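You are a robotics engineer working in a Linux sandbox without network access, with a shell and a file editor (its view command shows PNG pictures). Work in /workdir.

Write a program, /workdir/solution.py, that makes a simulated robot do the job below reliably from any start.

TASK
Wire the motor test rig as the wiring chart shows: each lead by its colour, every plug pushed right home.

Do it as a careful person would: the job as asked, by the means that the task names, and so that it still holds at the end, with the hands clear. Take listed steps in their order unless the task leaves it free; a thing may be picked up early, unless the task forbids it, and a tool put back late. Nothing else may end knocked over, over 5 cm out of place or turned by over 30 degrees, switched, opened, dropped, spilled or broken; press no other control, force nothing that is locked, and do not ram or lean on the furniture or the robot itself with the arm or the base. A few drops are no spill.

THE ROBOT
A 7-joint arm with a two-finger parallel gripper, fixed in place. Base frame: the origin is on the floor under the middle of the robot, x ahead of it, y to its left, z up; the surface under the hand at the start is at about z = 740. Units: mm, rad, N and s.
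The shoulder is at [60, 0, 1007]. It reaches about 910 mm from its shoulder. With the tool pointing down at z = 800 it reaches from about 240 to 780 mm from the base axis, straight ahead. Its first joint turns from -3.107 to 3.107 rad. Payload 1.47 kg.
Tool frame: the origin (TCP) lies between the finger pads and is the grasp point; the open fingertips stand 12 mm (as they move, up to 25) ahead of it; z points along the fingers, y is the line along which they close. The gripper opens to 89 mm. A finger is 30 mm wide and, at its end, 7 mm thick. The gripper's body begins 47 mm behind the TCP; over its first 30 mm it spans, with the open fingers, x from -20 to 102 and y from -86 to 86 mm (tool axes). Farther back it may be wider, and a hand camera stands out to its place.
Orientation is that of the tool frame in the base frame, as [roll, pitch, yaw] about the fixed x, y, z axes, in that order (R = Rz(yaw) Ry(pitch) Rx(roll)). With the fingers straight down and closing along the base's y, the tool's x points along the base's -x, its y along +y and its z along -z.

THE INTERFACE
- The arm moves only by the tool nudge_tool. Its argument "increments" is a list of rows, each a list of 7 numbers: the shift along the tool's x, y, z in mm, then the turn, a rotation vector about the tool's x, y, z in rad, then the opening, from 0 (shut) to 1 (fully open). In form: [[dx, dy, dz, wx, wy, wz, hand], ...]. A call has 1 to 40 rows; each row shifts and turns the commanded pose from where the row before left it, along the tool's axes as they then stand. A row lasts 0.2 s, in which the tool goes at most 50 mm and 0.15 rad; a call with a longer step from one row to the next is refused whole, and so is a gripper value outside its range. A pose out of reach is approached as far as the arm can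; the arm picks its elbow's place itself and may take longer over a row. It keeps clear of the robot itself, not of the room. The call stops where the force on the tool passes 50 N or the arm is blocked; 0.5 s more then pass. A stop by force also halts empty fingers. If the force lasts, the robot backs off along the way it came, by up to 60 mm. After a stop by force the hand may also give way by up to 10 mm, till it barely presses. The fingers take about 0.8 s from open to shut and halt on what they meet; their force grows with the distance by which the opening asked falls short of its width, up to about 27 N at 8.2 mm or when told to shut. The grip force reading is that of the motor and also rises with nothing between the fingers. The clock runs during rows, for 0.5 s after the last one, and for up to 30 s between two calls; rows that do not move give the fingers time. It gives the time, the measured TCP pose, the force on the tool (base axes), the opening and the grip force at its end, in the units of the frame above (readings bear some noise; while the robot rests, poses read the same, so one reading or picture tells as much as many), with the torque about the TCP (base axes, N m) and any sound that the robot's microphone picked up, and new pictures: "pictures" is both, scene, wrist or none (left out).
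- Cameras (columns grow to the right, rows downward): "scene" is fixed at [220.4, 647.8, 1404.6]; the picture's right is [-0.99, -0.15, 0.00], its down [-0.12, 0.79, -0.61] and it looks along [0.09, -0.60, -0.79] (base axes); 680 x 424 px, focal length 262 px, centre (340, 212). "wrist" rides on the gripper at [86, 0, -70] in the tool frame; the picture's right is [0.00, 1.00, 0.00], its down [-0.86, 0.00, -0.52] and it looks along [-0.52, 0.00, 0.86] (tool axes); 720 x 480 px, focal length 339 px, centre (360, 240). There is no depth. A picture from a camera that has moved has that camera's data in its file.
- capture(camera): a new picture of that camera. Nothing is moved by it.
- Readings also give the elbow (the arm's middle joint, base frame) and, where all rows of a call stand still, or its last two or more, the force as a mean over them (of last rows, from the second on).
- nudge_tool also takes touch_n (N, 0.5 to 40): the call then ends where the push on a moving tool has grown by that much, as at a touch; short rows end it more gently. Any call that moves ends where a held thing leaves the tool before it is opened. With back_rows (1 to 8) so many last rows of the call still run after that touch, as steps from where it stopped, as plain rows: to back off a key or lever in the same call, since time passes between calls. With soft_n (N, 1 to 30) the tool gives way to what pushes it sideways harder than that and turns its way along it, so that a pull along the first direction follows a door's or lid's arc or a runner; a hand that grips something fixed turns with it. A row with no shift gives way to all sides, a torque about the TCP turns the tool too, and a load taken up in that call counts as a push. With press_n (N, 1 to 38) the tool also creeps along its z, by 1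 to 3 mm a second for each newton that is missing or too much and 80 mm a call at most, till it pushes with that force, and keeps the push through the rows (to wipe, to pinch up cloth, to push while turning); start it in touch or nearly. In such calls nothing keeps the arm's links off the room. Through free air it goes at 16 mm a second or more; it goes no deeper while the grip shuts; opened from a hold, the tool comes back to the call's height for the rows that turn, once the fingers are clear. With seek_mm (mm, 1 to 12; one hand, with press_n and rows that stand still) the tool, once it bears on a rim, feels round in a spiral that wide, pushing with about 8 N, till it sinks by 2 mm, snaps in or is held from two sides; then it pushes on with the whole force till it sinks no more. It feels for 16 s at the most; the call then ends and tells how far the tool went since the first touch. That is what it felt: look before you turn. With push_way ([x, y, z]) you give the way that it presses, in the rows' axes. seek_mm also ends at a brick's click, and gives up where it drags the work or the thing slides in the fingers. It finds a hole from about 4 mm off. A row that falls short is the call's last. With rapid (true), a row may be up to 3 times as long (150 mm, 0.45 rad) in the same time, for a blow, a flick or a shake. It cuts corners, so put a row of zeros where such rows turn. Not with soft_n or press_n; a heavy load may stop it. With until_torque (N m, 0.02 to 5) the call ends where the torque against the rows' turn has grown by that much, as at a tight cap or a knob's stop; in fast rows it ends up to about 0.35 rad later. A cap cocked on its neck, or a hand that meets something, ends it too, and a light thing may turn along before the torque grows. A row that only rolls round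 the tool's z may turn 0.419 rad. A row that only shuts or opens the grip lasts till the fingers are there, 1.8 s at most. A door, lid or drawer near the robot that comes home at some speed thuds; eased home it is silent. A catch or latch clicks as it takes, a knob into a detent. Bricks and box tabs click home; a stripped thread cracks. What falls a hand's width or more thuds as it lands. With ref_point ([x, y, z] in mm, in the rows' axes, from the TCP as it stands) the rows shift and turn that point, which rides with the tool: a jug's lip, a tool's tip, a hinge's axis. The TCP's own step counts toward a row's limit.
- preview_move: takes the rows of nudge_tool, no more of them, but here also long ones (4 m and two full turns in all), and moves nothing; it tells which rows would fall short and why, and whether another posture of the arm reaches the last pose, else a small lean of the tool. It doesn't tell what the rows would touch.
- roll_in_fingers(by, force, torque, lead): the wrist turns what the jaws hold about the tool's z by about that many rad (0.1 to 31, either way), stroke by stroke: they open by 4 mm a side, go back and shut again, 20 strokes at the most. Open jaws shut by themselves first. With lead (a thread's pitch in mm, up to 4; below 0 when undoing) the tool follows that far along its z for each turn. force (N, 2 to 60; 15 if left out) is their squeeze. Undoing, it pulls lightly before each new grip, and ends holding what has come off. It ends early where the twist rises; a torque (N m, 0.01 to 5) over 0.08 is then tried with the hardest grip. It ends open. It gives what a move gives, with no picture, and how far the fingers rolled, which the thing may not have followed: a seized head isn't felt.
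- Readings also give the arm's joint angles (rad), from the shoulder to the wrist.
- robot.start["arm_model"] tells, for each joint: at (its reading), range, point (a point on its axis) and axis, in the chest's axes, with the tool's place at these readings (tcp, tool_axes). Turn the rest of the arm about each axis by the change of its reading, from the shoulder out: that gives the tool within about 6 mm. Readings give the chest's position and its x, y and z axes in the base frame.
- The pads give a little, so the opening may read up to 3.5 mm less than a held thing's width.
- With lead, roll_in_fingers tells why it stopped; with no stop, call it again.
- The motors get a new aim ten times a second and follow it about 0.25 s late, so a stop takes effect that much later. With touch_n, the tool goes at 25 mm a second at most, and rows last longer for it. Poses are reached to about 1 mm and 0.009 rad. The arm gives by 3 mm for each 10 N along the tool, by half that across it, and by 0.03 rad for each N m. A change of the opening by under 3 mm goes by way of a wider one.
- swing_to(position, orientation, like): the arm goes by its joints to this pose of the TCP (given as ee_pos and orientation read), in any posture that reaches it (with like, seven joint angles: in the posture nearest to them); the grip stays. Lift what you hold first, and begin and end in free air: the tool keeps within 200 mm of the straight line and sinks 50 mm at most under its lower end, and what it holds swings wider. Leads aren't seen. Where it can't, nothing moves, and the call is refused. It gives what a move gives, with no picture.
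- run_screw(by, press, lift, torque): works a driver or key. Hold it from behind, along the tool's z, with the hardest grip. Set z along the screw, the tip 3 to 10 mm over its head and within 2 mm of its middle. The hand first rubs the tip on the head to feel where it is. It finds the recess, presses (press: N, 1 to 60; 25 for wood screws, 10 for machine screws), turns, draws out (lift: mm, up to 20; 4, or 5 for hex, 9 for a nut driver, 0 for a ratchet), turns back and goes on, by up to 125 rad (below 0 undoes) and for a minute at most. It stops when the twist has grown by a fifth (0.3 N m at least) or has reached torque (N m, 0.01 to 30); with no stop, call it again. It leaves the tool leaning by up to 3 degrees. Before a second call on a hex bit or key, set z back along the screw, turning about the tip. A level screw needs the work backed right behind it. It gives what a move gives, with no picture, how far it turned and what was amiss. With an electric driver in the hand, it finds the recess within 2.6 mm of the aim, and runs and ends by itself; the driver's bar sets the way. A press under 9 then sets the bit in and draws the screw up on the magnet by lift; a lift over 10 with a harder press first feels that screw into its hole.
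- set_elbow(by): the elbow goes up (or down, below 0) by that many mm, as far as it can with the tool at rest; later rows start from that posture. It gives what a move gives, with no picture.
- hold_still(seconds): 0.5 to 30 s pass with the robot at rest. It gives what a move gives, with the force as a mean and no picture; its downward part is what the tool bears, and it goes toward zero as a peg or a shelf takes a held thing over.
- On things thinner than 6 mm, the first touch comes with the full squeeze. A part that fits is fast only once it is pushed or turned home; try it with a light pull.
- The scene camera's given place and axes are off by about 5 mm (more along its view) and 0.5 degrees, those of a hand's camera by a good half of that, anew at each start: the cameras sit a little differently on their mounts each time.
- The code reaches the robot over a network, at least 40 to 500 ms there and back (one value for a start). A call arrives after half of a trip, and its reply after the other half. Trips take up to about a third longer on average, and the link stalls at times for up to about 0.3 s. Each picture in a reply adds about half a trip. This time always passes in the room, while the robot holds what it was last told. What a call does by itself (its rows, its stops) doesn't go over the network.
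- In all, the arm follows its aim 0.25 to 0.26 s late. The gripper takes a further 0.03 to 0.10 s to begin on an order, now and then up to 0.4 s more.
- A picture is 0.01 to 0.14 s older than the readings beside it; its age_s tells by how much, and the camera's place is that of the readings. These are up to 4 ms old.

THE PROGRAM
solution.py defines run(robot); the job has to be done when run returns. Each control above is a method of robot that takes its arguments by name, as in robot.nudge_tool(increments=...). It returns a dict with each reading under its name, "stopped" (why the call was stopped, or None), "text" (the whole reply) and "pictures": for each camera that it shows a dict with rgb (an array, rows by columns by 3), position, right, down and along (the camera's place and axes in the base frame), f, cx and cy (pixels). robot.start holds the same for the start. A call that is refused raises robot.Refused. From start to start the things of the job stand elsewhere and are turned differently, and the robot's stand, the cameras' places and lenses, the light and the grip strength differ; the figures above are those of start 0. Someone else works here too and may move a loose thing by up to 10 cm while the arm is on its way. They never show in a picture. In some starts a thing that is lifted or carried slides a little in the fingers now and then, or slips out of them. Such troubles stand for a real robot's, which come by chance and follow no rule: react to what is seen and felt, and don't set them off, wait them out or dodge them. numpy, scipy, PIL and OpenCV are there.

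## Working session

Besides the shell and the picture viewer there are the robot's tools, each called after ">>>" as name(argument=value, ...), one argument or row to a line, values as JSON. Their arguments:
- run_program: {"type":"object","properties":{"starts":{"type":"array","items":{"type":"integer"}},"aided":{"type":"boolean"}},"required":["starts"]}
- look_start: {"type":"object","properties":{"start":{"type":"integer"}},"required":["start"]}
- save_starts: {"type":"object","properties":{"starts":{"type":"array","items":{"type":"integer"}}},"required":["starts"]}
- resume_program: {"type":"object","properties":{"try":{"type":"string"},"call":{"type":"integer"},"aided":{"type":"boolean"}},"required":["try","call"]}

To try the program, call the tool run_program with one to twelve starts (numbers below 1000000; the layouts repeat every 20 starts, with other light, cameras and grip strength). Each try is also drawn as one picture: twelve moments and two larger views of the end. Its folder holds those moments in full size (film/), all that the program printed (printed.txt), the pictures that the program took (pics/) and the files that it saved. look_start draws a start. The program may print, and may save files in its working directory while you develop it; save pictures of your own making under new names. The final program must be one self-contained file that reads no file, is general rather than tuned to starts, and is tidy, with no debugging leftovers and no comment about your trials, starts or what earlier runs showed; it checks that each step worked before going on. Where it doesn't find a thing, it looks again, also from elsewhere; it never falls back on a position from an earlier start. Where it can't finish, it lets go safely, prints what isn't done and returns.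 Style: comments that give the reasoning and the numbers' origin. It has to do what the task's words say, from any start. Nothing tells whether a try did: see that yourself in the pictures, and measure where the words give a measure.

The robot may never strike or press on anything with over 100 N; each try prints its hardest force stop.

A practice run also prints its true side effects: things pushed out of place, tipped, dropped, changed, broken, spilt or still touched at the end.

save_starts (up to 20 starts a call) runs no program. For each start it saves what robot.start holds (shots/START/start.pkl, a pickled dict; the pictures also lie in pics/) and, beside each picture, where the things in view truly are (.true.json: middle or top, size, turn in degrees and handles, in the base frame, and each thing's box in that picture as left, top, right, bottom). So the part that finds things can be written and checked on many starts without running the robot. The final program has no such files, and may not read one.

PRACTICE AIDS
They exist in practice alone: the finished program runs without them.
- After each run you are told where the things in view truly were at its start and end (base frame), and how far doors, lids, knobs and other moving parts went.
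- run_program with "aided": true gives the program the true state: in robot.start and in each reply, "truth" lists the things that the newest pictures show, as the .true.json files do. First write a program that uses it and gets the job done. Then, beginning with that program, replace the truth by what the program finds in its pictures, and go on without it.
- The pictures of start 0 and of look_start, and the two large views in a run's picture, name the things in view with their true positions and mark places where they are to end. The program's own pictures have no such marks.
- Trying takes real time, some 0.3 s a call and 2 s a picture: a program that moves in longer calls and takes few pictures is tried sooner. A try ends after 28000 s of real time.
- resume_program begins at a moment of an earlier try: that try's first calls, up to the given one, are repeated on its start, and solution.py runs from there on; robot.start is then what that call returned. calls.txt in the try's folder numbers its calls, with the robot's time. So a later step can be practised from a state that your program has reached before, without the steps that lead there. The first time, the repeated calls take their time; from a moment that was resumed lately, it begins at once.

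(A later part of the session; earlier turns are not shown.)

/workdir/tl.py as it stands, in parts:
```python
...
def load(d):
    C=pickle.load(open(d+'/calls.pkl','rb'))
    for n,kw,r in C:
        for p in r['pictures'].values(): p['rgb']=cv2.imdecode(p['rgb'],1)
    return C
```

>>> run_program(
  starts=[114,215,316,417,518,619,720,821,922,1023,1129,1230],
  aided=true,
)

```text
start 114: the program ran to its end; ended at 492 s after 255 calls; force stops 0; side effects: none; picture: runs/014_start114/film.png
truly, at the start (base frame, mm): red test lead middle [150.0, 425.0, 755.0]; red test plug middle [195.0, 516.0, 758.0], turned -45.0 degrees; red test plug middle [240.0, 471.0, 758.0], turned -45.0 degrees; yellow test lead middle [54.0, 521.0, 755.0]; yellow test plug middle [100.0, 612.0, 758.0], turned -45.0 degrees; yellow test plug middle [145.0, 566.0, 758.0], turned -45.0 degrees; green test lead middle [340.0, 234.0, 755.0]; green test plug middle [386.0, 325.0, 758.0], turned -45.0 degrees; green test plug middle [431.0, 280.0, 758.0], turned -45.0 degrees; blue test lead middle [436.0, 139.0, 755.0]; blue test plug middle [482.0, 230.0, 758.0], turned -45.0 degrees; blue test plug middle [527.0, 185.0, 758.0], turned -45.0 degrees; black test lead middle [245.0, 330.0, 755.0]; black test plug middle [291.0, 421.0, 758.0], turned -45.0 degrees; black test plug middle [336.0, 375.0, 758.0], turned -45.0 degrees; motor test rig middle [311.0, 396.0, 801.0], turned -45.0 degrees
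truly, at the end (base frame, mm): red test lead middle [208.0, 458.0, 773.0]; red test plug middle [259.0, 538.0, 794.0], turned -45.0 degrees; red test plug middle [287.0, 510.0, 794.0], turned -45.0 degrees; yellow test lead middle [230.0, 451.0, 790.0]; yellow test plug middle [343.0, 454.0, 794.0], turned -45.0 degrees; yellow test plug middle [232.0, 565.0, 794.0], turned -45.0 degrees; green test lead middle [345.0, 320.0, 774.0]; green test plug middle [369.0, 428.0, 794.0], turned -45.0 degrees; green test plug middle [453.0, 344.0, 794.0], turned -45.0 degrees; blue test lead middle [391.0, 291.0, 778.0]; blue test plug middle [480.0, 317.0, 794.0], turned -45.0 degrees; blue test plug middle [425.0, 372.0, 794.0], turned -45.0 degrees; black test lead middle [291.0, 375.0, 773.0]; black test plug middle [314.0, 483.0, 794.0], turned -45.0 degrees; black test plug middle [398.0, 399.0, 794.0], turned -45.0 degrees; motor test rig middle [311.0, 396.0, 801.0], turned -45.0 degrees
filled 10

start 215: the program ran to its end; ended at 494 s after 257 calls; force stops 0; side effects: none; picture: runs/014_start215/film.png
truly, at the start (base frame, mm): red test lead middle [137.0, 425.0, 755.0]; red test plug middle [183.0, 515.0, 758.0], turned -46.0 degrees; red test plug middle [228.0, 470.0, 758.0], turned -46.0 degrees; yellow test lead middle [42.0, 521.0, 755.0]; yellow test plug middle [89.0, 612.0, 758.0], turned -46.0 degrees; yellow test plug middle [134.0, 566.0, 758.0], turned -46.0 degrees; green test lead middle [326.0, 232.0, 755.0]; green test plug middle [372.0, 323.0, 758.0], turned -46.0 degrees; green test plug middle [417.0, 277.0, 758.0], turned -46.0 degrees; blue test lead middle [421.0, 136.0, 755.0]; blue test plug middle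 [467.0, 226.0, 758.0], turned -46.0 degrees; blue test plug middle [512.0, 180.0, 758.0], turned -46.0 degrees; black test lead middle [231.0, 328.0, 755.0]; black test plug middle [278.0, 419.0, 758.0], turned -46.0 degrees; black test plug middle [323.0, 373.0, 758.0], turned -46.0 degrees
truly, at the end (base frame, mm): red test lead middle [196.0, 457.0, 773.0]; red test plug middle [248.0, 536.0, 794.0], turned -46.0 degrees; red test plug middle [276.0, 508.0, 794.0], turned -45.0 degrees; yellow test lead middle [218.0, 450.0, 788.0]; yellow test plug middle [330.0, 452.0, 794.0], turned -46.0 degrees; yellow test plug middle [221.0, 564.0, 794.0], turned -45.0 degrees; green test lead middle [332.0, 318.0, 774.0]; green test plug middle [357.0, 425.0, 794.0], turned -46.0 degrees; green test plug middle [439.0, 341.0, 794.0], turned -46.0 degrees; blue test lead middle [377.0, 289.0, 778.0]; blue test plug middle [466.0, 314.0, 794.0], turned -46.0 degrees; blue test plug middle [412.0, 369.0, 794.0], turned -45.0 degrees; black test lead middle [277.0, 374.0, 773.0]; black test plug middle [302.0, 481.0, 794.0], turned -45.0 degrees; black test plug middle [385.0, 396.0, 794.0], turned -46.0 degrees; motor test rig middle [299.0, 394.0, 801.0], turned -46.0 degrees
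filled 10

start 316: the program ran to its end; ended at 522 s after 255 calls; force stops 0; side effects: none; picture: runs/014_start316/film.png
truly, at the start (base frame, mm): red test lead middle [340.0, 439.0, 755.0]; red test plug middle [386.0, 531.0, 758.0], turned -45.0 degrees; red test plug middle [431.0, 485.0, 758.0], turned -45.0 degrees; yellow test lead middle [245.0, 535.0, 755.0]; yellow test plug middle [290.0, 626.0, 758.0], turned -45.0 degrees; yellow test plug middle [336.0, 581.0, 758.0], turned -45.0 degrees; green test lead middle [531.0, 249.0, 755.0]; green test plug middle [577.0, 340.0, 758.0], turned -45.0 degrees; green test plug middle [622.0, 295.0, 758.0], turned -45.0 degrees; blue test lead middle [627.0, 153.0, 755.0]; blue test plug middle [672.0, 244.0, 758.0], turned -45.0 degrees; blue test plug middle [718.0, 199.0, 758.0], turned -45.0 degrees; black test lead middle [436.0, 344.0, 755.0]; black test plug middle [481.0, 435.0, 758.0], turned -45.0 degrees; black test plug middle [527.0, 390.0, 758.0], turned -45.0 degrees; motor test rig middle [502.0, 410.0, 801.0], turned -45.0 degrees
truly, at the end (base frame, mm): red test lead middle [399.0, 472.0, 773.0]; red test plug middle [450.0, 552.0, 794.0], turned -45.0 degrees; red test plug middle [478.0, 524.0, 794.0], turned -45.0 degrees; yellow test lead middle [423.0, 465.0, 789.0]; yellow test plug middle [533.0, 469.0, 794.0], turned -45.0 degrees; yellow test plug middle [423.0, 579.0, 794.0], turned -45.0 degrees; green test lead middle [536.0, 335.0, 774.0]; green test plug middle [560.0, 442.0, 794.0], turned -45.0 degrees; green test plug middle [644.0, 359.0, 794.0], turned -45.0 degrees; blue test lead middle [582.0, 306.0, 778.0]; blue test plug middle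 [671.0, 332.0, 794.0], turned -45.0 degrees; blue test plug middle [616.0, 387.0, 794.0], turned -45.0 degrees; black test lead middle [481.0, 390.0, 773.0]; black test plug middle [505.0, 497.0, 794.0], turned -45.0 degrees; black test plug middle [589.0, 414.0, 794.0], turned -45.0 degrees; motor test rig middle [502.0, 411.0, 801.0], turned -45.0 degrees
filled 10

start 417: the program ran to its end; ended at 554 s after 254 calls; force stops 0; side effects: none; picture: runs/014_start417/film.png
truly, at the start (base frame, mm): red test lead middle [291.0, 425.0, 755.0]; red test plug middle [337.0, 516.0, 758.0], turned -45.0 degrees; red test plug middle [382.0, 471.0, 758.0], turned -45.0 degrees; yellow test lead middle [195.0, 521.0, 755.0]; yellow test plug middle [241.0, 612.0, 758.0], turned -45.0 degrees; yellow test plug middle [286.0, 566.0, 758.0], turned -45.0 degrees; green test lead middle [482.0, 234.0, 755.0]; green test plug middle [527.0, 325.0, 758.0], turned -45.0 degrees; green test plug middle [573.0, 280.0, 758.0], turned -45.0 degrees; blue test lead middle [578.0, 139.0, 755.0]; blue test plug middle [623.0, 230.0, 758.0], turned -45.0 degrees; blue test plug middle [668.0, 185.0, 758.0], turned -45.0 degrees; black test lead middle [386.0, 330.0, 755.0]; black test plug middle [432.0, 421.0, 758.0], turned -45.0 degrees; black test plug middle [477.0, 375.0, 758.0], turned -45.0 degrees
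truly, at the end (base frame, mm): red test lead middle [350.0, 458.0, 773.0]; red test plug middle [401.0, 538.0, 794.0], turned -45.0 degrees; red test plug middle [429.0, 510.0, 794.0], turned -45.0 degrees; yellow test lead middle [372.0, 451.0, 787.0]; yellow test plug middle [484.0, 454.0, 794.0], turned -45.0 degrees; yellow test plug middle [374.0, 565.0, 794.0], turned -45.0 degrees; green test lead middle [486.0, 321.0, 773.0]; green test plug middle [511.0, 427.0, 794.0], turned -45.0 degrees; green test plug middle [594.0, 344.0, 794.0], turned -45.0 degrees; blue test lead middle [536.0, 286.0, 781.0]; blue test plug middle [621.0, 317.0, 794.0], turned -45.0 degrees; blue test plug middle [566.0, 372.0, 794.0], turned -45.0 degrees; black test lead middle [432.0, 375.0, 773.0]; black test plug middle [456.0, 483.0, 794.0], turned -45.0 degrees; black test plug middle [539.0, 399.0, 794.0], turned -45.0 degrees; motor test rig middle [453.0, 396.0, 801.0], turned -45.0 degrees
filled 10

start 518: the program ran to its end; ended at 472 s after 266 calls; force stops 2, the hardest at 55 N; side effects: rig tipped; rig on the floor; rig red lead a on the floor; rig red lead b on the floor; rig yellow lead a on the floor; rig yellow lead b on the floor; picture: runs/014_start518/film.png
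truly, at the start (base frame, mm): red test lead middle [220.0, 425.0, 755.0]; red test plug middle [266.0, 516.0, 758.0], turned -45.0 degrees; red test plug middle [311.0, 471.0, 758.0], turned -45.0 degrees; yellow test lead middle [125.0, 521.0, 755.0]; yellow test plug middle [170.0, 612.0, 758.0], turned -45.0 degrees; yellow test plug middle [216.0, 566.0, 758.0], turned -45.0 degrees; green test lead middle [411.0, 234.0, 755.0]; green test plug middle [457.0, 325.0, 758.0], turned -45.0 degrees; green test plug middle [502.0, 280.0, 758.0], turned -45.0 degrees; blue test lead middle [507.0, 139.0, 755.0]; blue test plug middle [552.0, 230.0, 758.0], turned -45.0 degrees; blue test plug middle [597.0, 185.0, 758.0], turned -45.0 degrees; black test lead middle [315.0, 330.0, 755.0]; black test plug middle [361.0, 421.0, 758.0], turned -45.0 degrees; black test plug middle [407.0, 375.0, 758.0], turned -45.0 degrees; motor test rig middle [382.0, 396.0, 801.0], turned -45.0 degrees
truly, at the end (base frame, mm): yellow test plug middle [-49.0, 1082.0, 6.0], turned -38.0 degrees
truly, parts that move: light switch rocker turns from -7 (shut) to 7 (open) degrees: 7 at the start, 7 to 7 on the way, 7 at the end
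black 358 the arm fell short of a pose
black 360 the arm found no way to another posture
black 365 the arm was blocked (hand on something outside); the commanded pose is
black 370 stopped in row 19: the arm was blocked (hand on something outside); th
black 372 stopped in row 4: the arm was blocked (hand on something outside); the
black 374 stopped in row 4: the arm was blocked (hand on something outside); the
black 377 stopped in row 4: the arm was blocked (hand on something outside); the
yellow 378 no posture of the arm reaches there
yellow 379 no posture of the arm reaches there
yellow 380 no posture of the arm reaches there
yellow 381 no posture of the arm reaches there
yellow 382 no posture of the arm reaches there
yellow 384 no posture of the arm reaches there
yellow 385 no posture of the arm reaches there
yellow 386 no posture of the arm reaches there
yellow 386 no posture of the arm reaches there
red 388 no posture of the arm reaches there
red 389 no posture of the arm reaches there
black 390 no posture of the arm reaches there
yellow 392 stopped in row 5: the force on the tool passed its limit at 55 N (the 
green 394 stopped in row 4: the force on the tool passed its limit at 53 N (the 
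black 412 socket 7 does not have its plug home
blue 431 socket 8 does not have its plug home
green 450 socket 9 does not have its plug home
blue 469 socket 10 does not have its plug home
filled 3

start 619: the program ran to its end; ended at 568 s after 253 calls; force stops 0; side effects: none; picture: runs/014_start619/film.png
truly, at the start (base frame, mm): red test lead middle [220.0, 425.0, 755.0]; red test plug middle [266.0, 516.0, 758.0], turned -45.0 degrees; red test plug middle [311.0, 471.0, 758.0], turned -45.0 degrees; yellow test lead middle [125.0, 521.0, 755.0]; yellow test plug middle [170.0, 612.0, 758.0], turned -45.0 degrees; yellow test plug middle [216.0, 566.0, 758.0], turned -45.0 degrees; green test lead middle [411.0, 234.0, 755.0]; green test plug middle [457.0, 325.0, 758.0], turned -45.0 degrees; green test plug middle [502.0, 280.0, 758.0], turned -45.0 degrees; blue test lead middle [507.0, 139.0, 755.0]; blue test plug middle [552.0, 230.0, 758.0], turned -45.0 degrees; blue test plug middle [597.0, 185.0, 758.0], turned -45.0 degrees; black test lead middle [315.0, 330.0, 755.0]; black test plug middle [361.0, 421.0, 758.0], turned -45.0 degrees; black test plug middle [407.0, 375.0, 758.0], turned -45.0 degrees
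truly, at the end (base frame, mm): red test lead middle [279.0, 458.0, 773.0]; red test plug middle [330.0, 538.0, 794.0], turned -45.0 degrees; red test plug middle [358.0, 510.0, 794.0], turned -45.0 degrees; yellow test lead middle [301.0, 451.0, 787.0]; yellow test plug middle [413.0, 455.0, 794.0], turned -45.0 degrees; yellow test plug middle [303.0, 565.0, 794.0], turned -45.0 degrees; green test lead middle [415.0, 322.0, 774.0]; green test plug middle [440.0, 428.0, 794.0], turned -45.0 degrees; green test plug middle [524.0, 344.0, 794.0], turned -45.0 degrees; blue test lead middle [473.0, 279.0, 780.0]; blue test plug middle [550.0, 317.0, 794.0], turned -45.0 degrees; blue test plug middle [495.0, 372.0, 794.0], turned -45.0 degrees; black test lead middle [361.0, 376.0, 773.0]; black test plug middle [385.0, 483.0, 794.0], turned -45.0 degrees; black test plug middle [468.0, 399.0, 794.0], turned -45.0 degrees; motor test rig middle [382.0, 397.0, 801.0], turned -45.0 degrees
filled 10

start 720: the program ran to its end; ended at 509 s after 254 calls; force stops 0; side effects: none; picture: runs/014_start720/film.png
truly, at the start (base frame, mm): red test lead middle [150.0, 425.0, 755.0]; red test plug middle [195.0, 516.0, 758.0], turned -45.0 degrees; red test plug middle [240.0, 471.0, 758.0], turned -45.0 degrees; yellow test lead middle [54.0, 521.0, 755.0]; yellow test plug middle [100.0, 612.0, 758.0], turned -45.0 degrees; yellow test plug middle [145.0, 566.0, 758.0], turned -45.0 degrees; green test lead middle [340.0, 234.0, 755.0]; green test plug middle [386.0, 325.0, 758.0], turned -45.0 degrees; green test plug middle [431.0, 280.0, 758.0], turned -45.0 degrees; blue test lead middle [436.0, 139.0, 755.0]; blue test plug middle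 [482.0, 230.0, 758.0], turned -45.0 degrees; blue test plug middle [527.0, 185.0, 758.0], turned -45.0 degrees; black test lead middle [245.0, 330.0, 755.0]; black test plug middle [291.0, 421.0, 758.0], turned -45.0 degrees; black test plug middle [336.0, 375.0, 758.0], turned -45.0 degrees; motor test rig middle [311.0, 396.0, 801.0], turned -45.0 degrees
truly, at the end (base frame, mm): red test lead middle [208.0, 458.0, 773.0]; red test plug middle [259.0, 538.0, 794.0], turned -45.0 degrees; red test plug middle [287.0, 510.0, 794.0], turned -45.0 degrees; yellow test lead middle [230.0, 451.0, 790.0]; yellow test plug middle [343.0, 454.0, 794.0], turned -45.0 degrees; yellow test plug middle [232.0, 565.0, 794.0], turned -45.0 degrees; green test lead middle [345.0, 320.0, 774.0]; green test plug middle [370.0, 428.0, 794.0], turned -45.0 degrees; green test plug middle [453.0, 344.0, 794.0], turned -45.0 degrees; blue test lead middle [391.0, 292.0, 778.0]; blue test plug middle [480.0, 317.0, 794.0], turned -45.0 degrees; blue test plug middle [425.0, 372.0, 794.0], turned -45.0 degrees; black test lead middle [291.0, 375.0, 773.0]; black test plug middle [314.0, 483.0, 794.0], turned -45.0 degrees; black test plug middle [398.0, 399.0, 794.0], turned -45.0 degrees; motor test rig middle [312.0, 396.0, 801.0], turned -45.0 degrees
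filled 10

start 821: the program ran to its end; ended at 542 s after 263 calls; force stops 0; side effects: none; picture: runs/014_start821/film.png
truly, at the start (base frame, mm): red test lead middle [135.0, 434.0, 755.0]; red test plug middle [179.0, 525.0, 758.0], turned -45.0 degrees; red test plug middle [225.0, 480.0, 758.0], turned -45.0 degrees; yellow test lead middle [38.0, 528.0, 755.0]; yellow test plug middle [83.0, 620.0, 758.0], turned -45.0 degrees; yellow test plug middle [129.0, 575.0, 758.0], turned -45.0 degrees; green test lead middle [327.0, 244.0, 755.0]; green test plug middle [372.0, 336.0, 758.0], turned -45.0 degrees; green test plug middle [418.0, 291.0, 758.0], turned -45.0 degrees; blue test lead middle [424.0, 150.0, 755.0]; blue test plug middle [468.0, 241.0, 758.0], turned -45.0 degrees; blue test plug middle [514.0, 196.0, 758.0], turned -45.0 degrees; black test lead middle [231.0, 339.0, 755.0]; black test plug middle [276.0, 430.0, 758.0], turned -45.0 degrees; black test plug middle [321.0, 385.0, 758.0], turned -45.0 degrees; motor test rig middle [296.0, 406.0, 801.0], turned -45.0 degrees
truly, at the end (base frame, mm): red test lead middle [193.0, 467.0, 773.0]; red test plug middle [243.0, 547.0, 794.0], turned -45.0 degrees; red test plug middle [272.0, 519.0, 794.0], turned -45.0 degrees; yellow test lead middle [215.0, 460.0, 790.0]; yellow test plug middle [328.0, 465.0, 794.0], turned -44.0 degrees; yellow test plug middle [216.0, 574.0, 794.0], turned -44.0 degrees; green test lead middle [330.0, 332.0, 774.0]; green test plug middle [355.0, 438.0, 794.0], turned -44.0 degrees; green test plug middle [439.0, 355.0, 794.0], turned -45.0 degrees; blue test lead middle [389.0, 290.0, 780.0]; blue test plug middle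 [466.0, 329.0, 794.0], turned -45.0 degrees; blue test plug middle [410.0, 383.0, 794.0], turned -44.0 degrees; black test lead middle [276.0, 385.0, 773.0]; black test plug middle [299.0, 493.0, 794.0], turned -44.0 degrees; black test plug middle [383.0, 410.0, 794.0], turned -45.0 degrees; motor test rig middle [297.0, 406.0, 801.0], turned -45.0 degrees
filled 10

start 922: the program ran to its end; ended at 566 s after 242 calls; force stops 0; side effects: none; picture: runs/014_start922/film.png
truly, at the start (base frame, mm): red test lead middle [291.0, 496.0, 755.0]; red test plug middle [382.0, 542.0, 758.0], turned -45.0 degrees; yellow test lead middle [195.0, 591.0, 755.0]; yellow test plug middle [241.0, 682.0, 758.0], turned -45.0 degrees; yellow test plug middle [286.0, 637.0, 758.0], turned -45.0 degrees; green test lead middle [482.0, 305.0, 755.0]; green test plug middle [527.0, 396.0, 758.0], turned -45.0 degrees; green test plug middle [573.0, 351.0, 758.0], turned -45.0 degrees; blue test lead middle [578.0, 209.0, 755.0]; blue test plug middle [623.0, 300.0, 758.0], turned -45.0 degrees; blue test plug middle [668.0, 255.0, 758.0], turned -45.0 degrees; black test lead middle [386.0, 400.0, 755.0]; black test plug middle [432.0, 491.0, 758.0], turned -45.0 degrees; black test plug middle [477.0, 446.0, 758.0], turned -45.0 degrees
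truly, at the end (base frame, mm): red test lead middle [349.0, 529.0, 773.0]; red test plug middle [401.0, 609.0, 794.0], turned -45.0 degrees; red test plug middle [429.0, 580.0, 794.0], turned -45.0 degrees; yellow test lead middle [371.0, 522.0, 789.0]; yellow test plug middle [484.0, 525.0, 794.0], turned -45.0 degrees; yellow test plug middle [374.0, 635.0, 794.0], turned -45.0 degrees; green test lead middle [487.0, 391.0, 774.0]; green test plug middle [511.0, 498.0, 794.0], turned -45.0 degrees; green test plug middle [594.0, 415.0, 794.0], turned -45.0 degrees; blue test lead middle [532.0, 362.0, 777.0]; blue test plug middle [621.0, 388.0, 794.0], turned -45.0 degrees; blue test plug middle [566.0, 443.0, 794.0], turned -45.0 degrees; black test lead middle [432.0, 446.0, 773.0]; black test plug middle [456.0, 553.0, 794.0], turned -45.0 degrees; black test plug middle [539.0, 470.0, 794.0], turned -45.0 degrees; motor test rig middle [453.0, 467.0, 801.0], turned -45.0 degrees
filled 10

start 1023: the program ran to its end; ended at 541 s after 256 calls; force stops 0; side effects: none; picture: runs/014_start1023/film.png
truly, at the start (base frame, mm): red test lead middle [250.0, 307.0, 755.0]; red test plug middle [296.0, 398.0, 758.0], turned -45.0 degrees; red test plug middle [341.0, 353.0, 758.0], turned -45.0 degrees; yellow test lead middle [155.0, 403.0, 755.0]; yellow test plug middle [201.0, 494.0, 758.0], turned -45.0 degrees; yellow test plug middle [246.0, 448.0, 758.0], turned -45.0 degrees; green test lead middle [441.0, 116.0, 755.0]; green test plug middle [487.0, 207.0, 758.0], turned -45.0 degrees; green test plug middle [532.0, 161.0, 758.0], turned -45.0 degrees; blue test lead middle [537.0, 20.0, 755.0]; blue test plug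 middle [582.0, 111.0, 758.0], turned -45.0 degrees; blue test plug middle [627.0, 66.0, 758.0], turned -45.0 degrees; black test lead middle [345.0, 211.0, 755.0]; black test plug middle [391.0, 302.0, 758.0], turned -45.0 degrees; black test plug middle [437.0, 257.0, 758.0], turned -45.0 degrees; motor test rig middle [412.0, 278.0, 801.0], turned -45.0 degrees
truly, at the end (base frame, mm): red test lead middle [309.0, 340.0, 773.0]; red test plug middle [360.0, 420.0, 794.0], turned -45.0 degrees; red test plug middle [389.0, 391.0, 794.0], turned -45.0 degrees; yellow test lead middle [331.0, 333.0, 790.0]; yellow test plug middle [444.0, 336.0, 794.0], turned -45.0 degrees; yellow test plug middle [334.0, 446.0, 794.0], turned -45.0 degrees; green test lead middle [445.0, 203.0, 774.0]; green test plug middle [470.0, 309.0, 794.0], turned -45.0 degrees; green test plug middle [554.0, 225.0, 794.0], turned -45.0 degrees; blue test lead middle [503.0, 160.0, 780.0]; blue test plug middle [581.0, 198.0, 794.0], turned -45.0 degrees; blue test plug middle [526.0, 254.0, 794.0], turned -45.0 degrees; black test lead middle [391.0, 257.0, 773.0]; black test plug middle [415.0, 364.0, 794.0], turned -45.0 degrees; black test plug middle [499.0, 281.0, 794.0], turned -45.0 degrees; motor test rig middle [412.0, 278.0, 801.0], turned -45.0 degrees
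filled 10

start 1129: the program ran to its end; ended at 537 s after 249 calls; force stops 0; side effects: none; picture: runs/014_start1129/film.png
truly, at the start (base frame, mm): red test lead middle [389.0, 389.0, 755.0]; red test plug middle [434.0, 480.0, 758.0], turned -44.0 degrees; red test plug middle [479.0, 435.0, 758.0], turned -44.0 degrees; yellow test lead middle [293.0, 483.0, 755.0]; yellow test plug middle [337.0, 575.0, 758.0], turned -44.0 degrees; yellow test plug middle [383.0, 530.0, 758.0], turned -44.0 degrees; green test lead middle [582.0, 200.0, 755.0]; green test plug middle [627.0, 291.0, 758.0], turned -44.0 degrees; green test plug middle [672.0, 246.0, 758.0], turned -44.0 degrees; blue test lead middle [679.0, 105.0, 755.0]; blue test plug middle [723.0, 197.0, 758.0], turned -44.0 degrees; blue test plug middle [769.0, 152.0, 758.0], turned -44.0 degrees; black test lead middle [485.0, 294.0, 755.0]; black test plug middle [530.0, 386.0, 758.0], turned -44.0 degrees; black test plug middle [576.0, 341.0, 758.0], turned -44.0 degrees
truly, at the end (base frame, mm): red test lead middle [447.0, 422.0, 773.0]; red test plug middle [498.0, 503.0, 794.0], turned -44.0 degrees; red test plug middle [526.0, 475.0, 794.0], turned -44.0 degrees; yellow test lead middle [472.0, 415.0, 789.0]; yellow test plug middle [582.0, 420.0, 794.0], turned -45.0 degrees; yellow test plug middle [471.0, 529.0, 794.0], turned -44.0 degrees; green test lead middle [585.0, 286.0, 774.0]; green test plug middle [609.0, 394.0, 794.0], turned -44.0 degrees; green test plug middle [693.0, 310.0, 794.0], turned -45.0 degrees; blue test lead middle [632.0, 258.0, 778.0]; blue test plug middle [721.0, 285.0, 794.0], turned -45.0 degrees; blue test plug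 middle [665.0, 339.0, 794.0], turned -44.0 degrees; black test lead middle [531.0, 341.0, 773.0]; black test plug middle [554.0, 448.0, 794.0], turned -44.0 degrees; black test plug middle [638.0, 366.0, 794.0], turned -44.0 degrees; motor test rig middle [552.0, 362.0, 801.0], turned -44.0 degrees
filled 10

start 1230: the program ran to its end; ended at 505 s after 254 calls; force stops 0; side effects: none; picture: runs/014_start1230/film.png
truly, at the start (base frame, mm): red test lead middle [352.0, 160.0, 755.0]; red test plug middle [449.0, 193.0, 758.0], turned -90.0 degrees; red test plug middle [449.0, 129.0, 758.0], turned -90.0 degrees; yellow test lead middle [352.0, 296.0, 755.0]; yellow test plug middle [448.0, 328.0, 758.0], turned -90.0 degrees; yellow test plug middle [449.0, 264.0, 758.0], turned -90.0 degrees; green test lead middle [353.0, -109.0, 755.0]; green test plug middle [450.0, -77.0, 758.0], turned -90.0 degrees; green test plug middle [450.0, -141.0, 758.0], turned -90.0 degrees; blue test lead middle [354.0, -245.0, 755.0]; blue test plug middle [451.0, -212.0, 758.0], turned -90.0 degrees; blue test plug middle [451.0, -276.0, 758.0], turned -90.0 degrees; black test lead middle [353.0, 26.0, 755.0]; black test plug middle [450.0, 58.0, 758.0], turned -90.0 degrees; black test plug middle [450.0, -6.0, 758.0], turned -90.0 degrees; light switch rocker middle [734.0, 250.0, 1193.0], turned to 7.0 degrees (shut -7.0, open 7.0)
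truly, at the end (base frame, mm): red test lead middle [417.0, 143.0, 773.0]; red test plug middle [510.0, 163.0, 794.0], turned -90.0 degrees; red test plug middle [510.0, 123.0, 794.0], turned -90.0 degrees; yellow test lead middle [429.0, 122.0, 787.0]; yellow test plug middle [510.0, 45.0, 794.0], turned -90.0 degrees; yellow test plug middle [510.0, 201.0, 794.0], turned -90.0 degrees; green test lead middle [417.0, -52.0, 775.0]; green test plug middle [510.0, 7.0, 794.0], turned -90.0 degrees; green test plug middle [511.0, -111.0, 794.0], turned -90.0 degrees; blue test lead middle [430.0, -105.0, 778.0]; blue test plug middle [511.0, -149.0, 794.0], turned -90.0 degrees; blue test plug middle [511.0, -71.0, 794.0], turned -89.0 degrees; black test lead middle [418.0, 26.0, 773.0]; black test plug middle [510.0, 85.0, 794.0], turned -90.0 degrees; black test plug middle [511.0, -33.0, 794.0], turned -90.0 degrees; motor test rig middle [447.0, 26.0, 801.0], turned -90.0 degrees
truly, parts that move: light switch rocker turns from -7 (shut) to 7 (open) degrees: 7 at the start, 7 to 7 on the way, 7 at the end
filled 10
```

```bash
cd /workdir && grep -n 'TROUBLE' runs/014_start518/log.txt | head -3; n=$(grep -n 'TROUBLE' runs/014_start518/log.txt | head -1 | cut -d: -f1); sed -n "$((n-45)),$((n+22))p" runs/014_start518/log.txt | cut -c1-230
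```

```text
334:TROUBLE the arm fell short of a pose
340:TROUBLE the arm found no way to another posture
344:TROUBLE the arm was blocked (hand on something outside); the commanded pose is now the measured one
    truth wide [ 31.69 -71.17 -36.69] 0 90 tool [-28.64  98.35 166.1 ]
# 148 preview_move every row is in reach
# 149 nudge t 311.1 8 [401.3, 368.7, 834.2] F [0.1, 0.32, -0.25] w 28.1 q [-0.34  0.9   1.37  2.01 -1.    1.16 -2.48] PIC  
close [ 32.24 -74.68 -36.  ] 1.15 0.98
    truth close [-32.66 -71.93 -36.69] 0 90 tool [-11.07  65.09  76.2 ]
    truth close [ 31.69 -71.17 -36.69] 0 90 tool [-9.38  0.76 76.18]
# 150 nudge t 314.2 11 [400.8, 368.8, 791.7] F [0.13, 0.08, -0.09] w 28.1 q [-0.29  0.96  1.28  2.02 -1.08  1.09 -2.43]   
# 151 nudge t 316.4 8 [401.1, 368.5, 779.0] F [-0.32, 0.17, 0.21] w 28.1 q [-0.28  0.97  1.25  2.02 -1.1   1.08 -2.42]   
# 152 nudge t 318.1 3 [401.1, 368.6, 779.3] F [-0.24, 0.63, 0.27] w 11.9 q [-0.29  0.97  1.26  2.03 -1.11  1.06 -2.42] PIC  
held [ 0.   -5.91 20.61]
    truth closed [-32.66 -71.93 -36.69] 0 90 tool [-9.71 65.17 21.58]
    truth closed [ 32.4  -71.88 -36.69] 1 90 tool [-8.6   0.13 21.34]
# 153 nudge t 322.2 17 [401.4, 368.5, 849.7] F [-0.11, 0.03, -1.11] w 11.9 q [-0.36  0.89  1.41  2.   -0.98  1.19 -2.48]   
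# 154 nudge t 324.9 10 [438.2, 369.4, 849.7] F [-1.03, 0.36, -1.38] w 11.9 q [-0.32  0.92  1.36  1.9  -0.98  1.21 -2.53] PIC  
    labels 4 [0.37 0.28 0.  ]
# 155 nudge t 327.7 10 [444.3, 374.5, 814.9] F [0.25, 0.04, 0.11] w 11.9 q [-0.26  0.96  1.28  1.88 -1.03  1.16 -2.52] PIC  
    truth before [-30.54 -71.22 -36.69] 8 90 tool [25.38 89.49 57.15]
    truth before [ 58.53 -37.21  -0.69] 0 90 tool [-8.56  0.48 20.93]
# 156 nudge t 329.5 5 [448.8, 379.7, 816.0] F [0.02, -0.04, -0.29] w 11.9 q [-0.24  0.97  1.27  1.85 -1.03  1.17 -2.53]   
aim [-0.54 -5.03  0.77]
# 157 nudge t 333.0 14 [455.5, 386.4, 815.4] F [-3.7, -2.74, 0.25] w 11.9 q [-0.21  0.99  1.26  1.8  -1.03  1.19 -2.53]   
in [-0.34  4.35 -0.  ] [-0.67 -4.55  0.25]
# 158 nudge t 334.2 3 [455.5, 386.5, 815.4] F [-3.71, -2.3, 0.37] w 11.9 q [-0.21  0.99  1.26  1.8  -1.03  1.19 -2.53]   
# 159 nudge t 337.6 14 [460.8, 392.0, 815.6] F [-7.09, -7.59, 2.59] w 11.9 q [-0.18  1.    1.25  1.76 -1.03  1.21 -2.54]   
home [-0.07 11.97  0.07] [  0.36 -10.38   2.59] 
# 160 nudge t 338.9 3 [461.5, 392.7, 815.6] F [-7.42, -7.46, 2.7] w 11.9 q [-0.17  1.    1.25  1.76 -1.03  1.21 -2.54]  snap 
home [-0.11 12.96  0.06] [  0.04 -10.52   2.7 ] snap
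# 161 nudge t 340.2 3 [462.0, 393.1, 815.6] F [-7.82, -8.17, 3.07] w 11.9 q [-0.17  1.    1.24  1.75 -1.03  1.21 -2.54]   
home [-0.04 13.55 -0.  ] [  0.26 -11.31   3.07] snap
# 162 nudge t 341.4 3 [462.0, 393.1, 815.6] F [-8.86, -9.09, 3.57] w 11.9 q [-0.17  1.    1.24  1.75 -1.03  1.21 -2.54]   
home [-0.07 13.55 -0.  ] [  0.17 -12.69   3.57] snap
# 163 nudge t 343.7 3 [461.9, 393.0, 815.5] F [-0.8, -0.72, -0.1] w 21.9 q [-0.17  1.    1.24  1.75 -1.03  1.21 -2.54]   
# 164 nudge t 346.3 10 [459.6, 391.5, 875.6] F [-3.67, -1.51, -5.96] w 21.9 q [-0.2   0.92  1.33  1.72 -0.93  1.3  -2.59]   
# 165 preview_move every row is in reach
# 166 nudge t 347.7 3 [443.7, 375.1, 879.8] F [-0.21, -0.31, -1.08] w 27.9 q [-0.3   0.88  1.38  1.83 -0.92  1.26 -2.56] PIC  
    labels 5 [ 0.04 -0.02  0.  ]
    seen 6 17.95 0.96
inspect black 6 17.95
# 167 preview_move every row is in reach
# 168 nudge t 350.2 6 [365.3, 374.9, 917.8] F [6.42, 1.66, -17.31] w 28.3 q [-0.42  0.79  1.59  2.01 -0.83  1.28 -2.44] PIC  
    labels 0
# 169 preview_move every row is in reach
# 170 nudge t 352.8 8 [339.4, 357.0, 1076.2] F [0.04, -0.4, -34.04] w 27.9 q [-0.56  0.68  1.92  1.79 -0.64  1.61 -2.51] PIC  
# 171 preview_move every row is in reach
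# 172 nudge t 358.3 18 [35.5, 693.7, 920.9] F [-15.72, -15.13, -24.72] w 28.6 q [ 1.19  0.85  0.89  1.32 -1.23  1.28 -1.48] PIC  
TROUBLE the arm fell short of a pose
# 173 preview_move would fall short: row 2 (row 2: the arm is stretched; short by 3.0 mm and 0.052 rad; no clear posture reaches the last pose from here; it does with the tool turned by [0.262, -0.035, 0.0] rad about th
# 174 nudge t 360.2 5 [34.1, 690.1, 992.3] F [-7.05, -9.07, -27.08] w 28.4 q [ 1.2   0.78  0.95  1.23 -1.18  1.4  -1.57]   
# 175 swing_to EXC it found no way there; nothing moved
# 175 swing_to EXC it found no way there; nothing moved
# 175 swing_to EXC it found no way there; nothing moved
TROUBLE the arm found no way to another posture
# 175 preview_move would fall short: row 2 (row 2: the arm is stretched; short by 9.0 mm and 0.07 rad; no clear posture reaches the last pose from here; it does with the tool turned by [0.262, -0.035, 0.0] rad about the
# 176 nudge t 362.1 3 [35.6, 688.8, 992.6] F [-7.09, -9.33, -27.42] w 28.4 q [ 1.2   0.78  0.95  1.23 -1.18  1.4  -1.57]   
# 177 swing t 365.0 0 [1.9, 670.8, 867.0] F [-12.2, 2.5, -8.3] w 31.4 q [ 1.63  1.17  0.12  0.49 -0.12  1.65 -0.02]   the arm was blocked (hand on something outside); the commanded pose is
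TROUBLE the arm was blocked (hand on something outside); the commanded pose is now the measured one
# 178 preview_move every row is in reach
# 179 nudge t 370.1 19 [38.8, 702.4, 877.1] F [-24.76, -17.53, -14.07] w 26.8 q [ 1.51  1.17  0.34  0.5  -0.28  1.54 -2.06] PIC  stopped in row 19: the arm was blocked (hand on something outside); th
TROUBLE stopped in row 19: the arm was blocked (hand on something outside); the commanded pose is now the measured one
# 180 preview_move every row is in reach
# 181 nudge t 372.3 4 [35.1, 701.1, 877.9] F [-30.68, -8.44, -15.09] w 26.8 q [ 1.52  1.18  0.33  0.48 -0.28  1.56 -2.08] PIC  stopped in row 4: the arm was blocked (hand on something outside); the
TROUBLE stopped in row 4: the arm was blocked (hand on something outside); the commanded pose is now the measured one
# 182 preview_move every row is in reach
# 183 nudge t 374.5 4 [34.6, 699.4, 880.4] F [-31.74, -11.05, -14.31] w 26.8 q [ 1.52  1.16  0.3   0.49 -0.25  1.56 -2.09] PIC  stopped in row 4: the arm was blocked (hand on something outside); the
TROUBLE stopped in row 4: the arm was blocked (hand on something outside); the commanded pose is now the measured one
# 184 preview_move every row is in reach
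# 185 nudge t 376.7 4 [36.7, 700.2, 882.8] F [-31.41, -12.88, -13.99] w 26.9 q [ 1.57  1.27  0.25  0.27 -0.22  1.65 -2.11] PIC  stopped in row 4: the arm was blocked (hand on something outside); the
TROUBLE stopped in row 4: the arm was blocked (hand on something outside); the commanded pose is now the measured one
```

View /workdir/runs/014_start518/film.png

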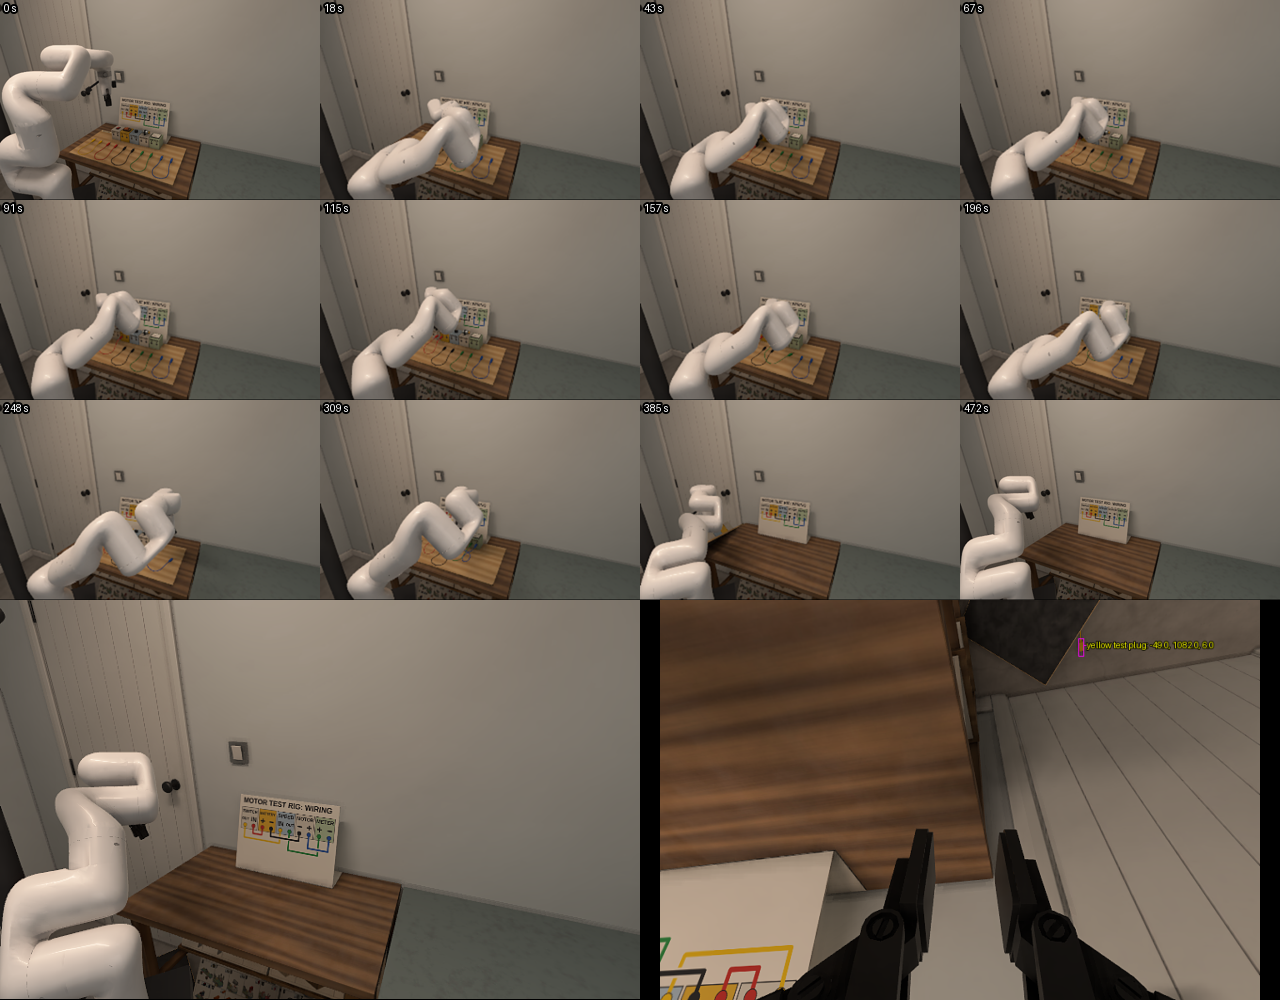

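```bash
cd /workdir && grep -v '^#' runs/014_start518/log.txt | head -4 | cut -c1-250; cat > pv.py <<'E'
import sys,tl,cv2,numpy as np
C=tl.load(sys.argv[1]); ims=[]
for k in sys.argv[2:]:
    im=C[int(k)][2]['pictures']['wrist']['rgb'][...,::-1].copy()
    im=np.clip(255*(im/255.)**0.7,0,255).astype(np.uint8)
    cv2.putText(im,k,(5,25),0,0.8,(0,255,255),2); ims.append(im)
while len(ims)%2: ims.append(ims[0]*0)
cv2.imwrite('/tmp/m.png',np.vstack([np.hstack(ims[i:i+2]) for i in range(0,len(ims),2)]))
E
python3 pv.py runs/014_start518 149 154 155 166 168 170
```

```text
close_in 0.93
rig [434.98 448.71 794.69] -45.05 mount [-2.9  -0.26 -2.58] [-2.49  0.78 -7.47] 0.12 45 5
{'red': np.float64(-140.0), 'yellow': np.float64(-340.0), 'green': np.float64(140.0), 'blue': np.float64(338.0), 'black': np.float64(338.0)}
{'red': (1, 2), 'yellow': (0, 4), 'green': (5, 8), 'blue': (7, 9), 'black': (3, 6)}
```

View /tmp/m.png

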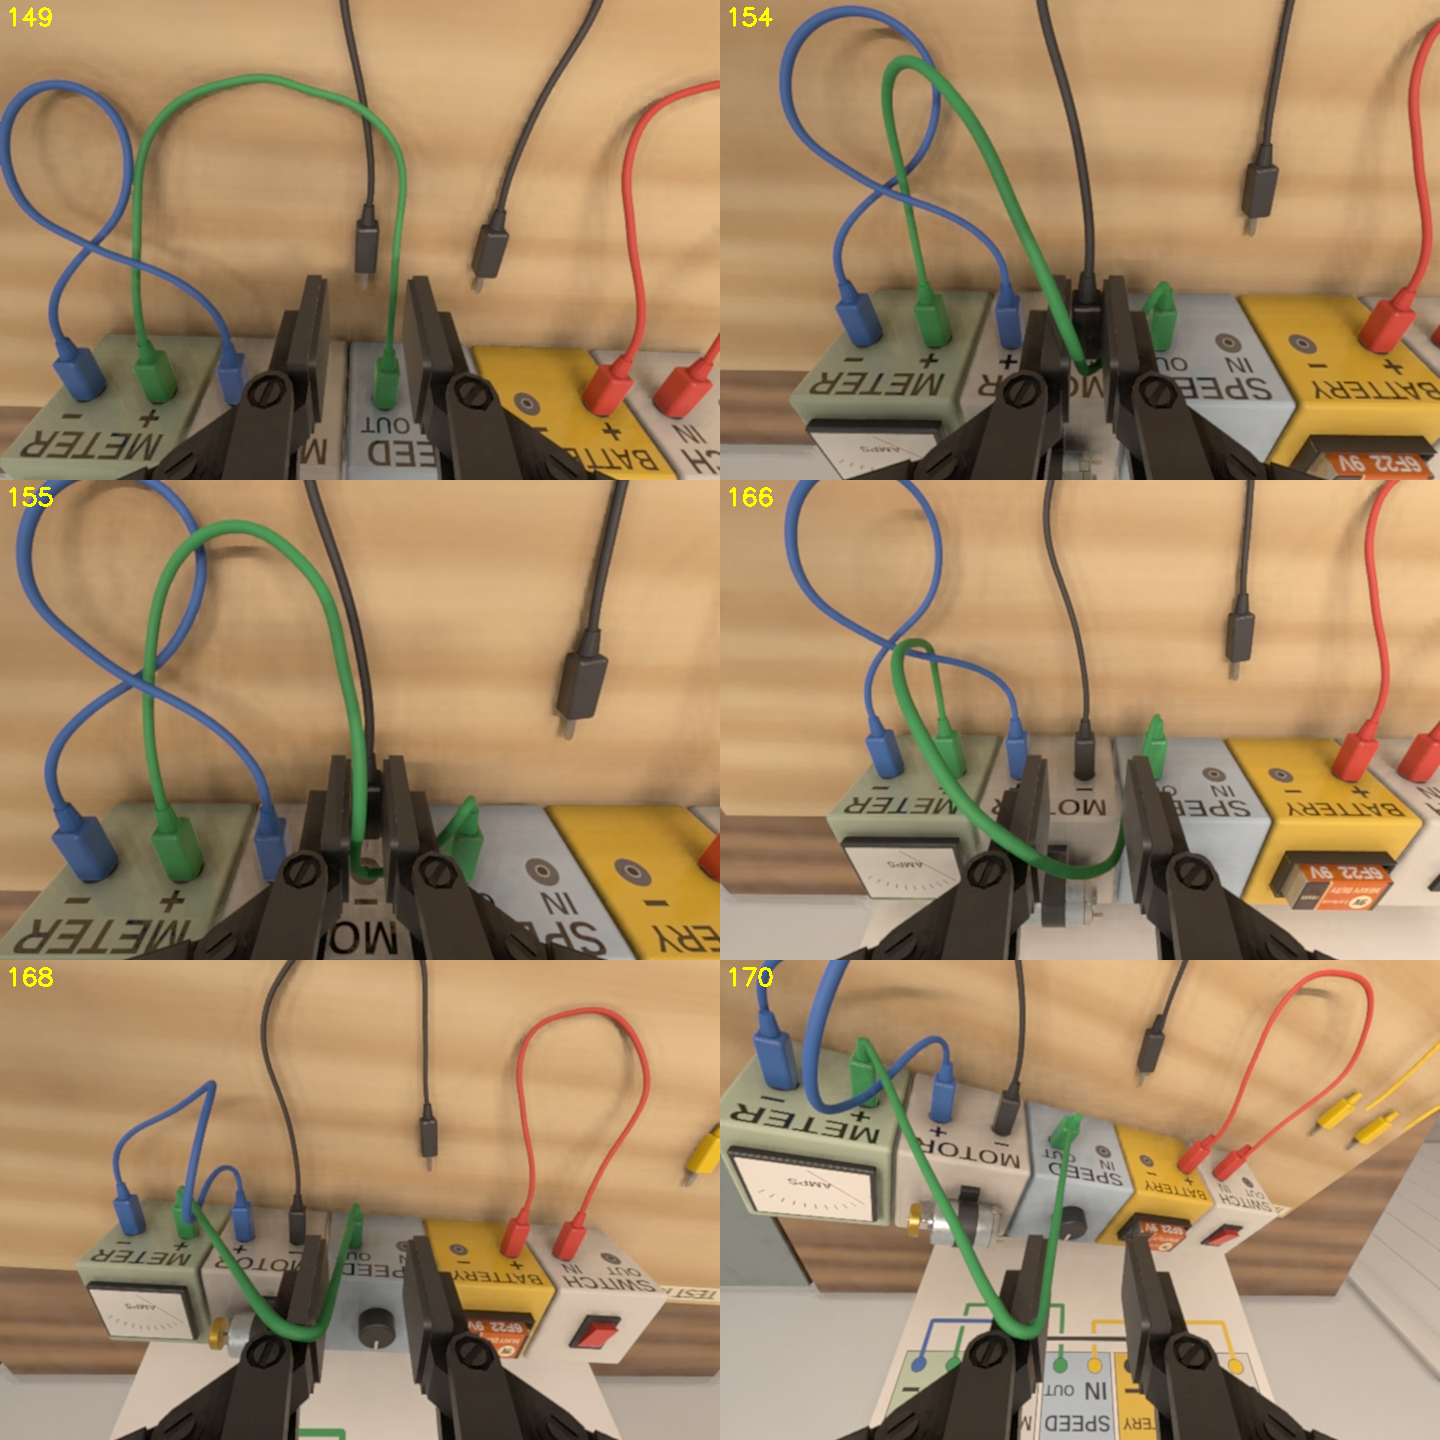

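```bash
cd /workdir && python3 ev.py $(ls -d runs/014_start* | grep -v 518) 2>&1 | cut -c1-200; for d in runs/014_start*; do echo $d $(grep -c sought $d/log.txt) sought, $(grep -c regrip $d/log.txt) regrip, $(grep -c '^pitch' $d/log.txt) pitch $(grep -m1 "np.float64" $d/log.txt | sed 's/np.float64//g'); done; cat runs/014_start*/log.txt | grep '^inspect' | awk '{print $2, $4}' | python3 -c "
import sys,collections,numpy as np
D=collections.defaultdict(list)
for l in sys.stdin:
    c,d=l.split()
    D[c].append(float(d) if d!='None' else -1)
for c,v in D.items(): print(c,len(v),np.percentile(v,[0,5,25,50,75,95,100]).round(1))"
```

```text
runs/014_start1023 rig moved [0. 0. 0.] v [ 0.   0.1  0.2 -0.  -0.4 -0.3 -0.2  0.4 -0.6  0.3]
Traceback (most recent call last):
  File "/workdir/ev.py", line 18, in <module>
    if r['pictures'] and 10<r['gripper_width']<14:
                            ~^^^^^^^^^^^^^^^^^
KeyError: 'gripper_width'
runs/014_start1023 0 sought, 0 regrip, 0 pitch {'red': (-140.0), 'yellow': (-340.0), 'green': (138.0), 'blue': (338.0), 'black': (-2.0)}
runs/014_start1129 0 sought, 0 regrip, 1 pitch {'red': (-140.0), 'yellow': (-340.0), 'green': (142.0), 'blue': (338.0), 'black': (4.0)}
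runs/014_start114 0 sought, 0 regrip, 0 pitch {'red': (-140.0), 'yellow': (-340.0), 'green': (138.0), 'blue': (338.0), 'black': (0.0)}
runs/014_start1230 0 sought, 0 regrip, 1 pitch {'red': (-140.0), 'yellow': (-340.0), 'green': (140.0), 'blue': (338.0), 'black': (4.0)}
runs/014_start215 0 sought, 0 regrip, 0 pitch {'red': (-138.0), 'yellow': (-340.0), 'green': (140.0), 'blue': (338.0), 'black': (4.0)}
runs/014_start316 1 sought, 0 regrip, 0 pitch {'red': (-138.0), 'yellow': (-340.0), 'green': (140.0), 'blue': (338.0), 'black': (0.0)}
runs/014_start417 0 sought, 0 regrip, 0 pitch {'red': (-140.0), 'yellow': (-340.0), 'green': (138.0), 'blue': (338.0), 'black': (-6.0)}
runs/014_start518 0 sought, 0 regrip, 0 pitch {'red': (-140.0), 'yellow': (-340.0), 'green': (140.0), 'blue': (338.0), 'black': (338.0)}
runs/014_start619 0 sought, 0 regrip, 0 pitch {'red': (-138.0), 'yellow': (-340.0), 'green': (140.0), 'blue': (338.0), 'black': (0.0)}
runs/014_start720 0 sought, 0 regrip, 1 pitch {'red': (-138.0), 'yellow': (-340.0), 'green': (140.0), 'blue': (338.0), 'black': (0.0)}
runs/014_start821 1 sought, 0 regrip, 0 pitch {'red': (-140.0), 'yellow': (-340.0), 'green': (138.0), 'blue': (338.0), 'black': (0.0)}
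runs/014_start922 0 sought, 0 regrip, 0 pitch {'red': (-138.0), 'yellow': (-340.0), 'green': (138.0), 'blue': (338.0), 'black': (2.0)}
black 46 [-1.  14.6 15.4 15.7 18.  21.9 23.4]
green 47 [-1.  14.3 15.2 15.6 15.9 16.1 16.3]
red 46 [13.9 14.4 15.  15.4 15.7 15.9 16. ]
blue 48 [-1.  13.9 14.9 15.3 15.8 16.1 16.4]
yellow 44 [13.  13.1 13.7 14.2 14.5 15.3 16.3]
```

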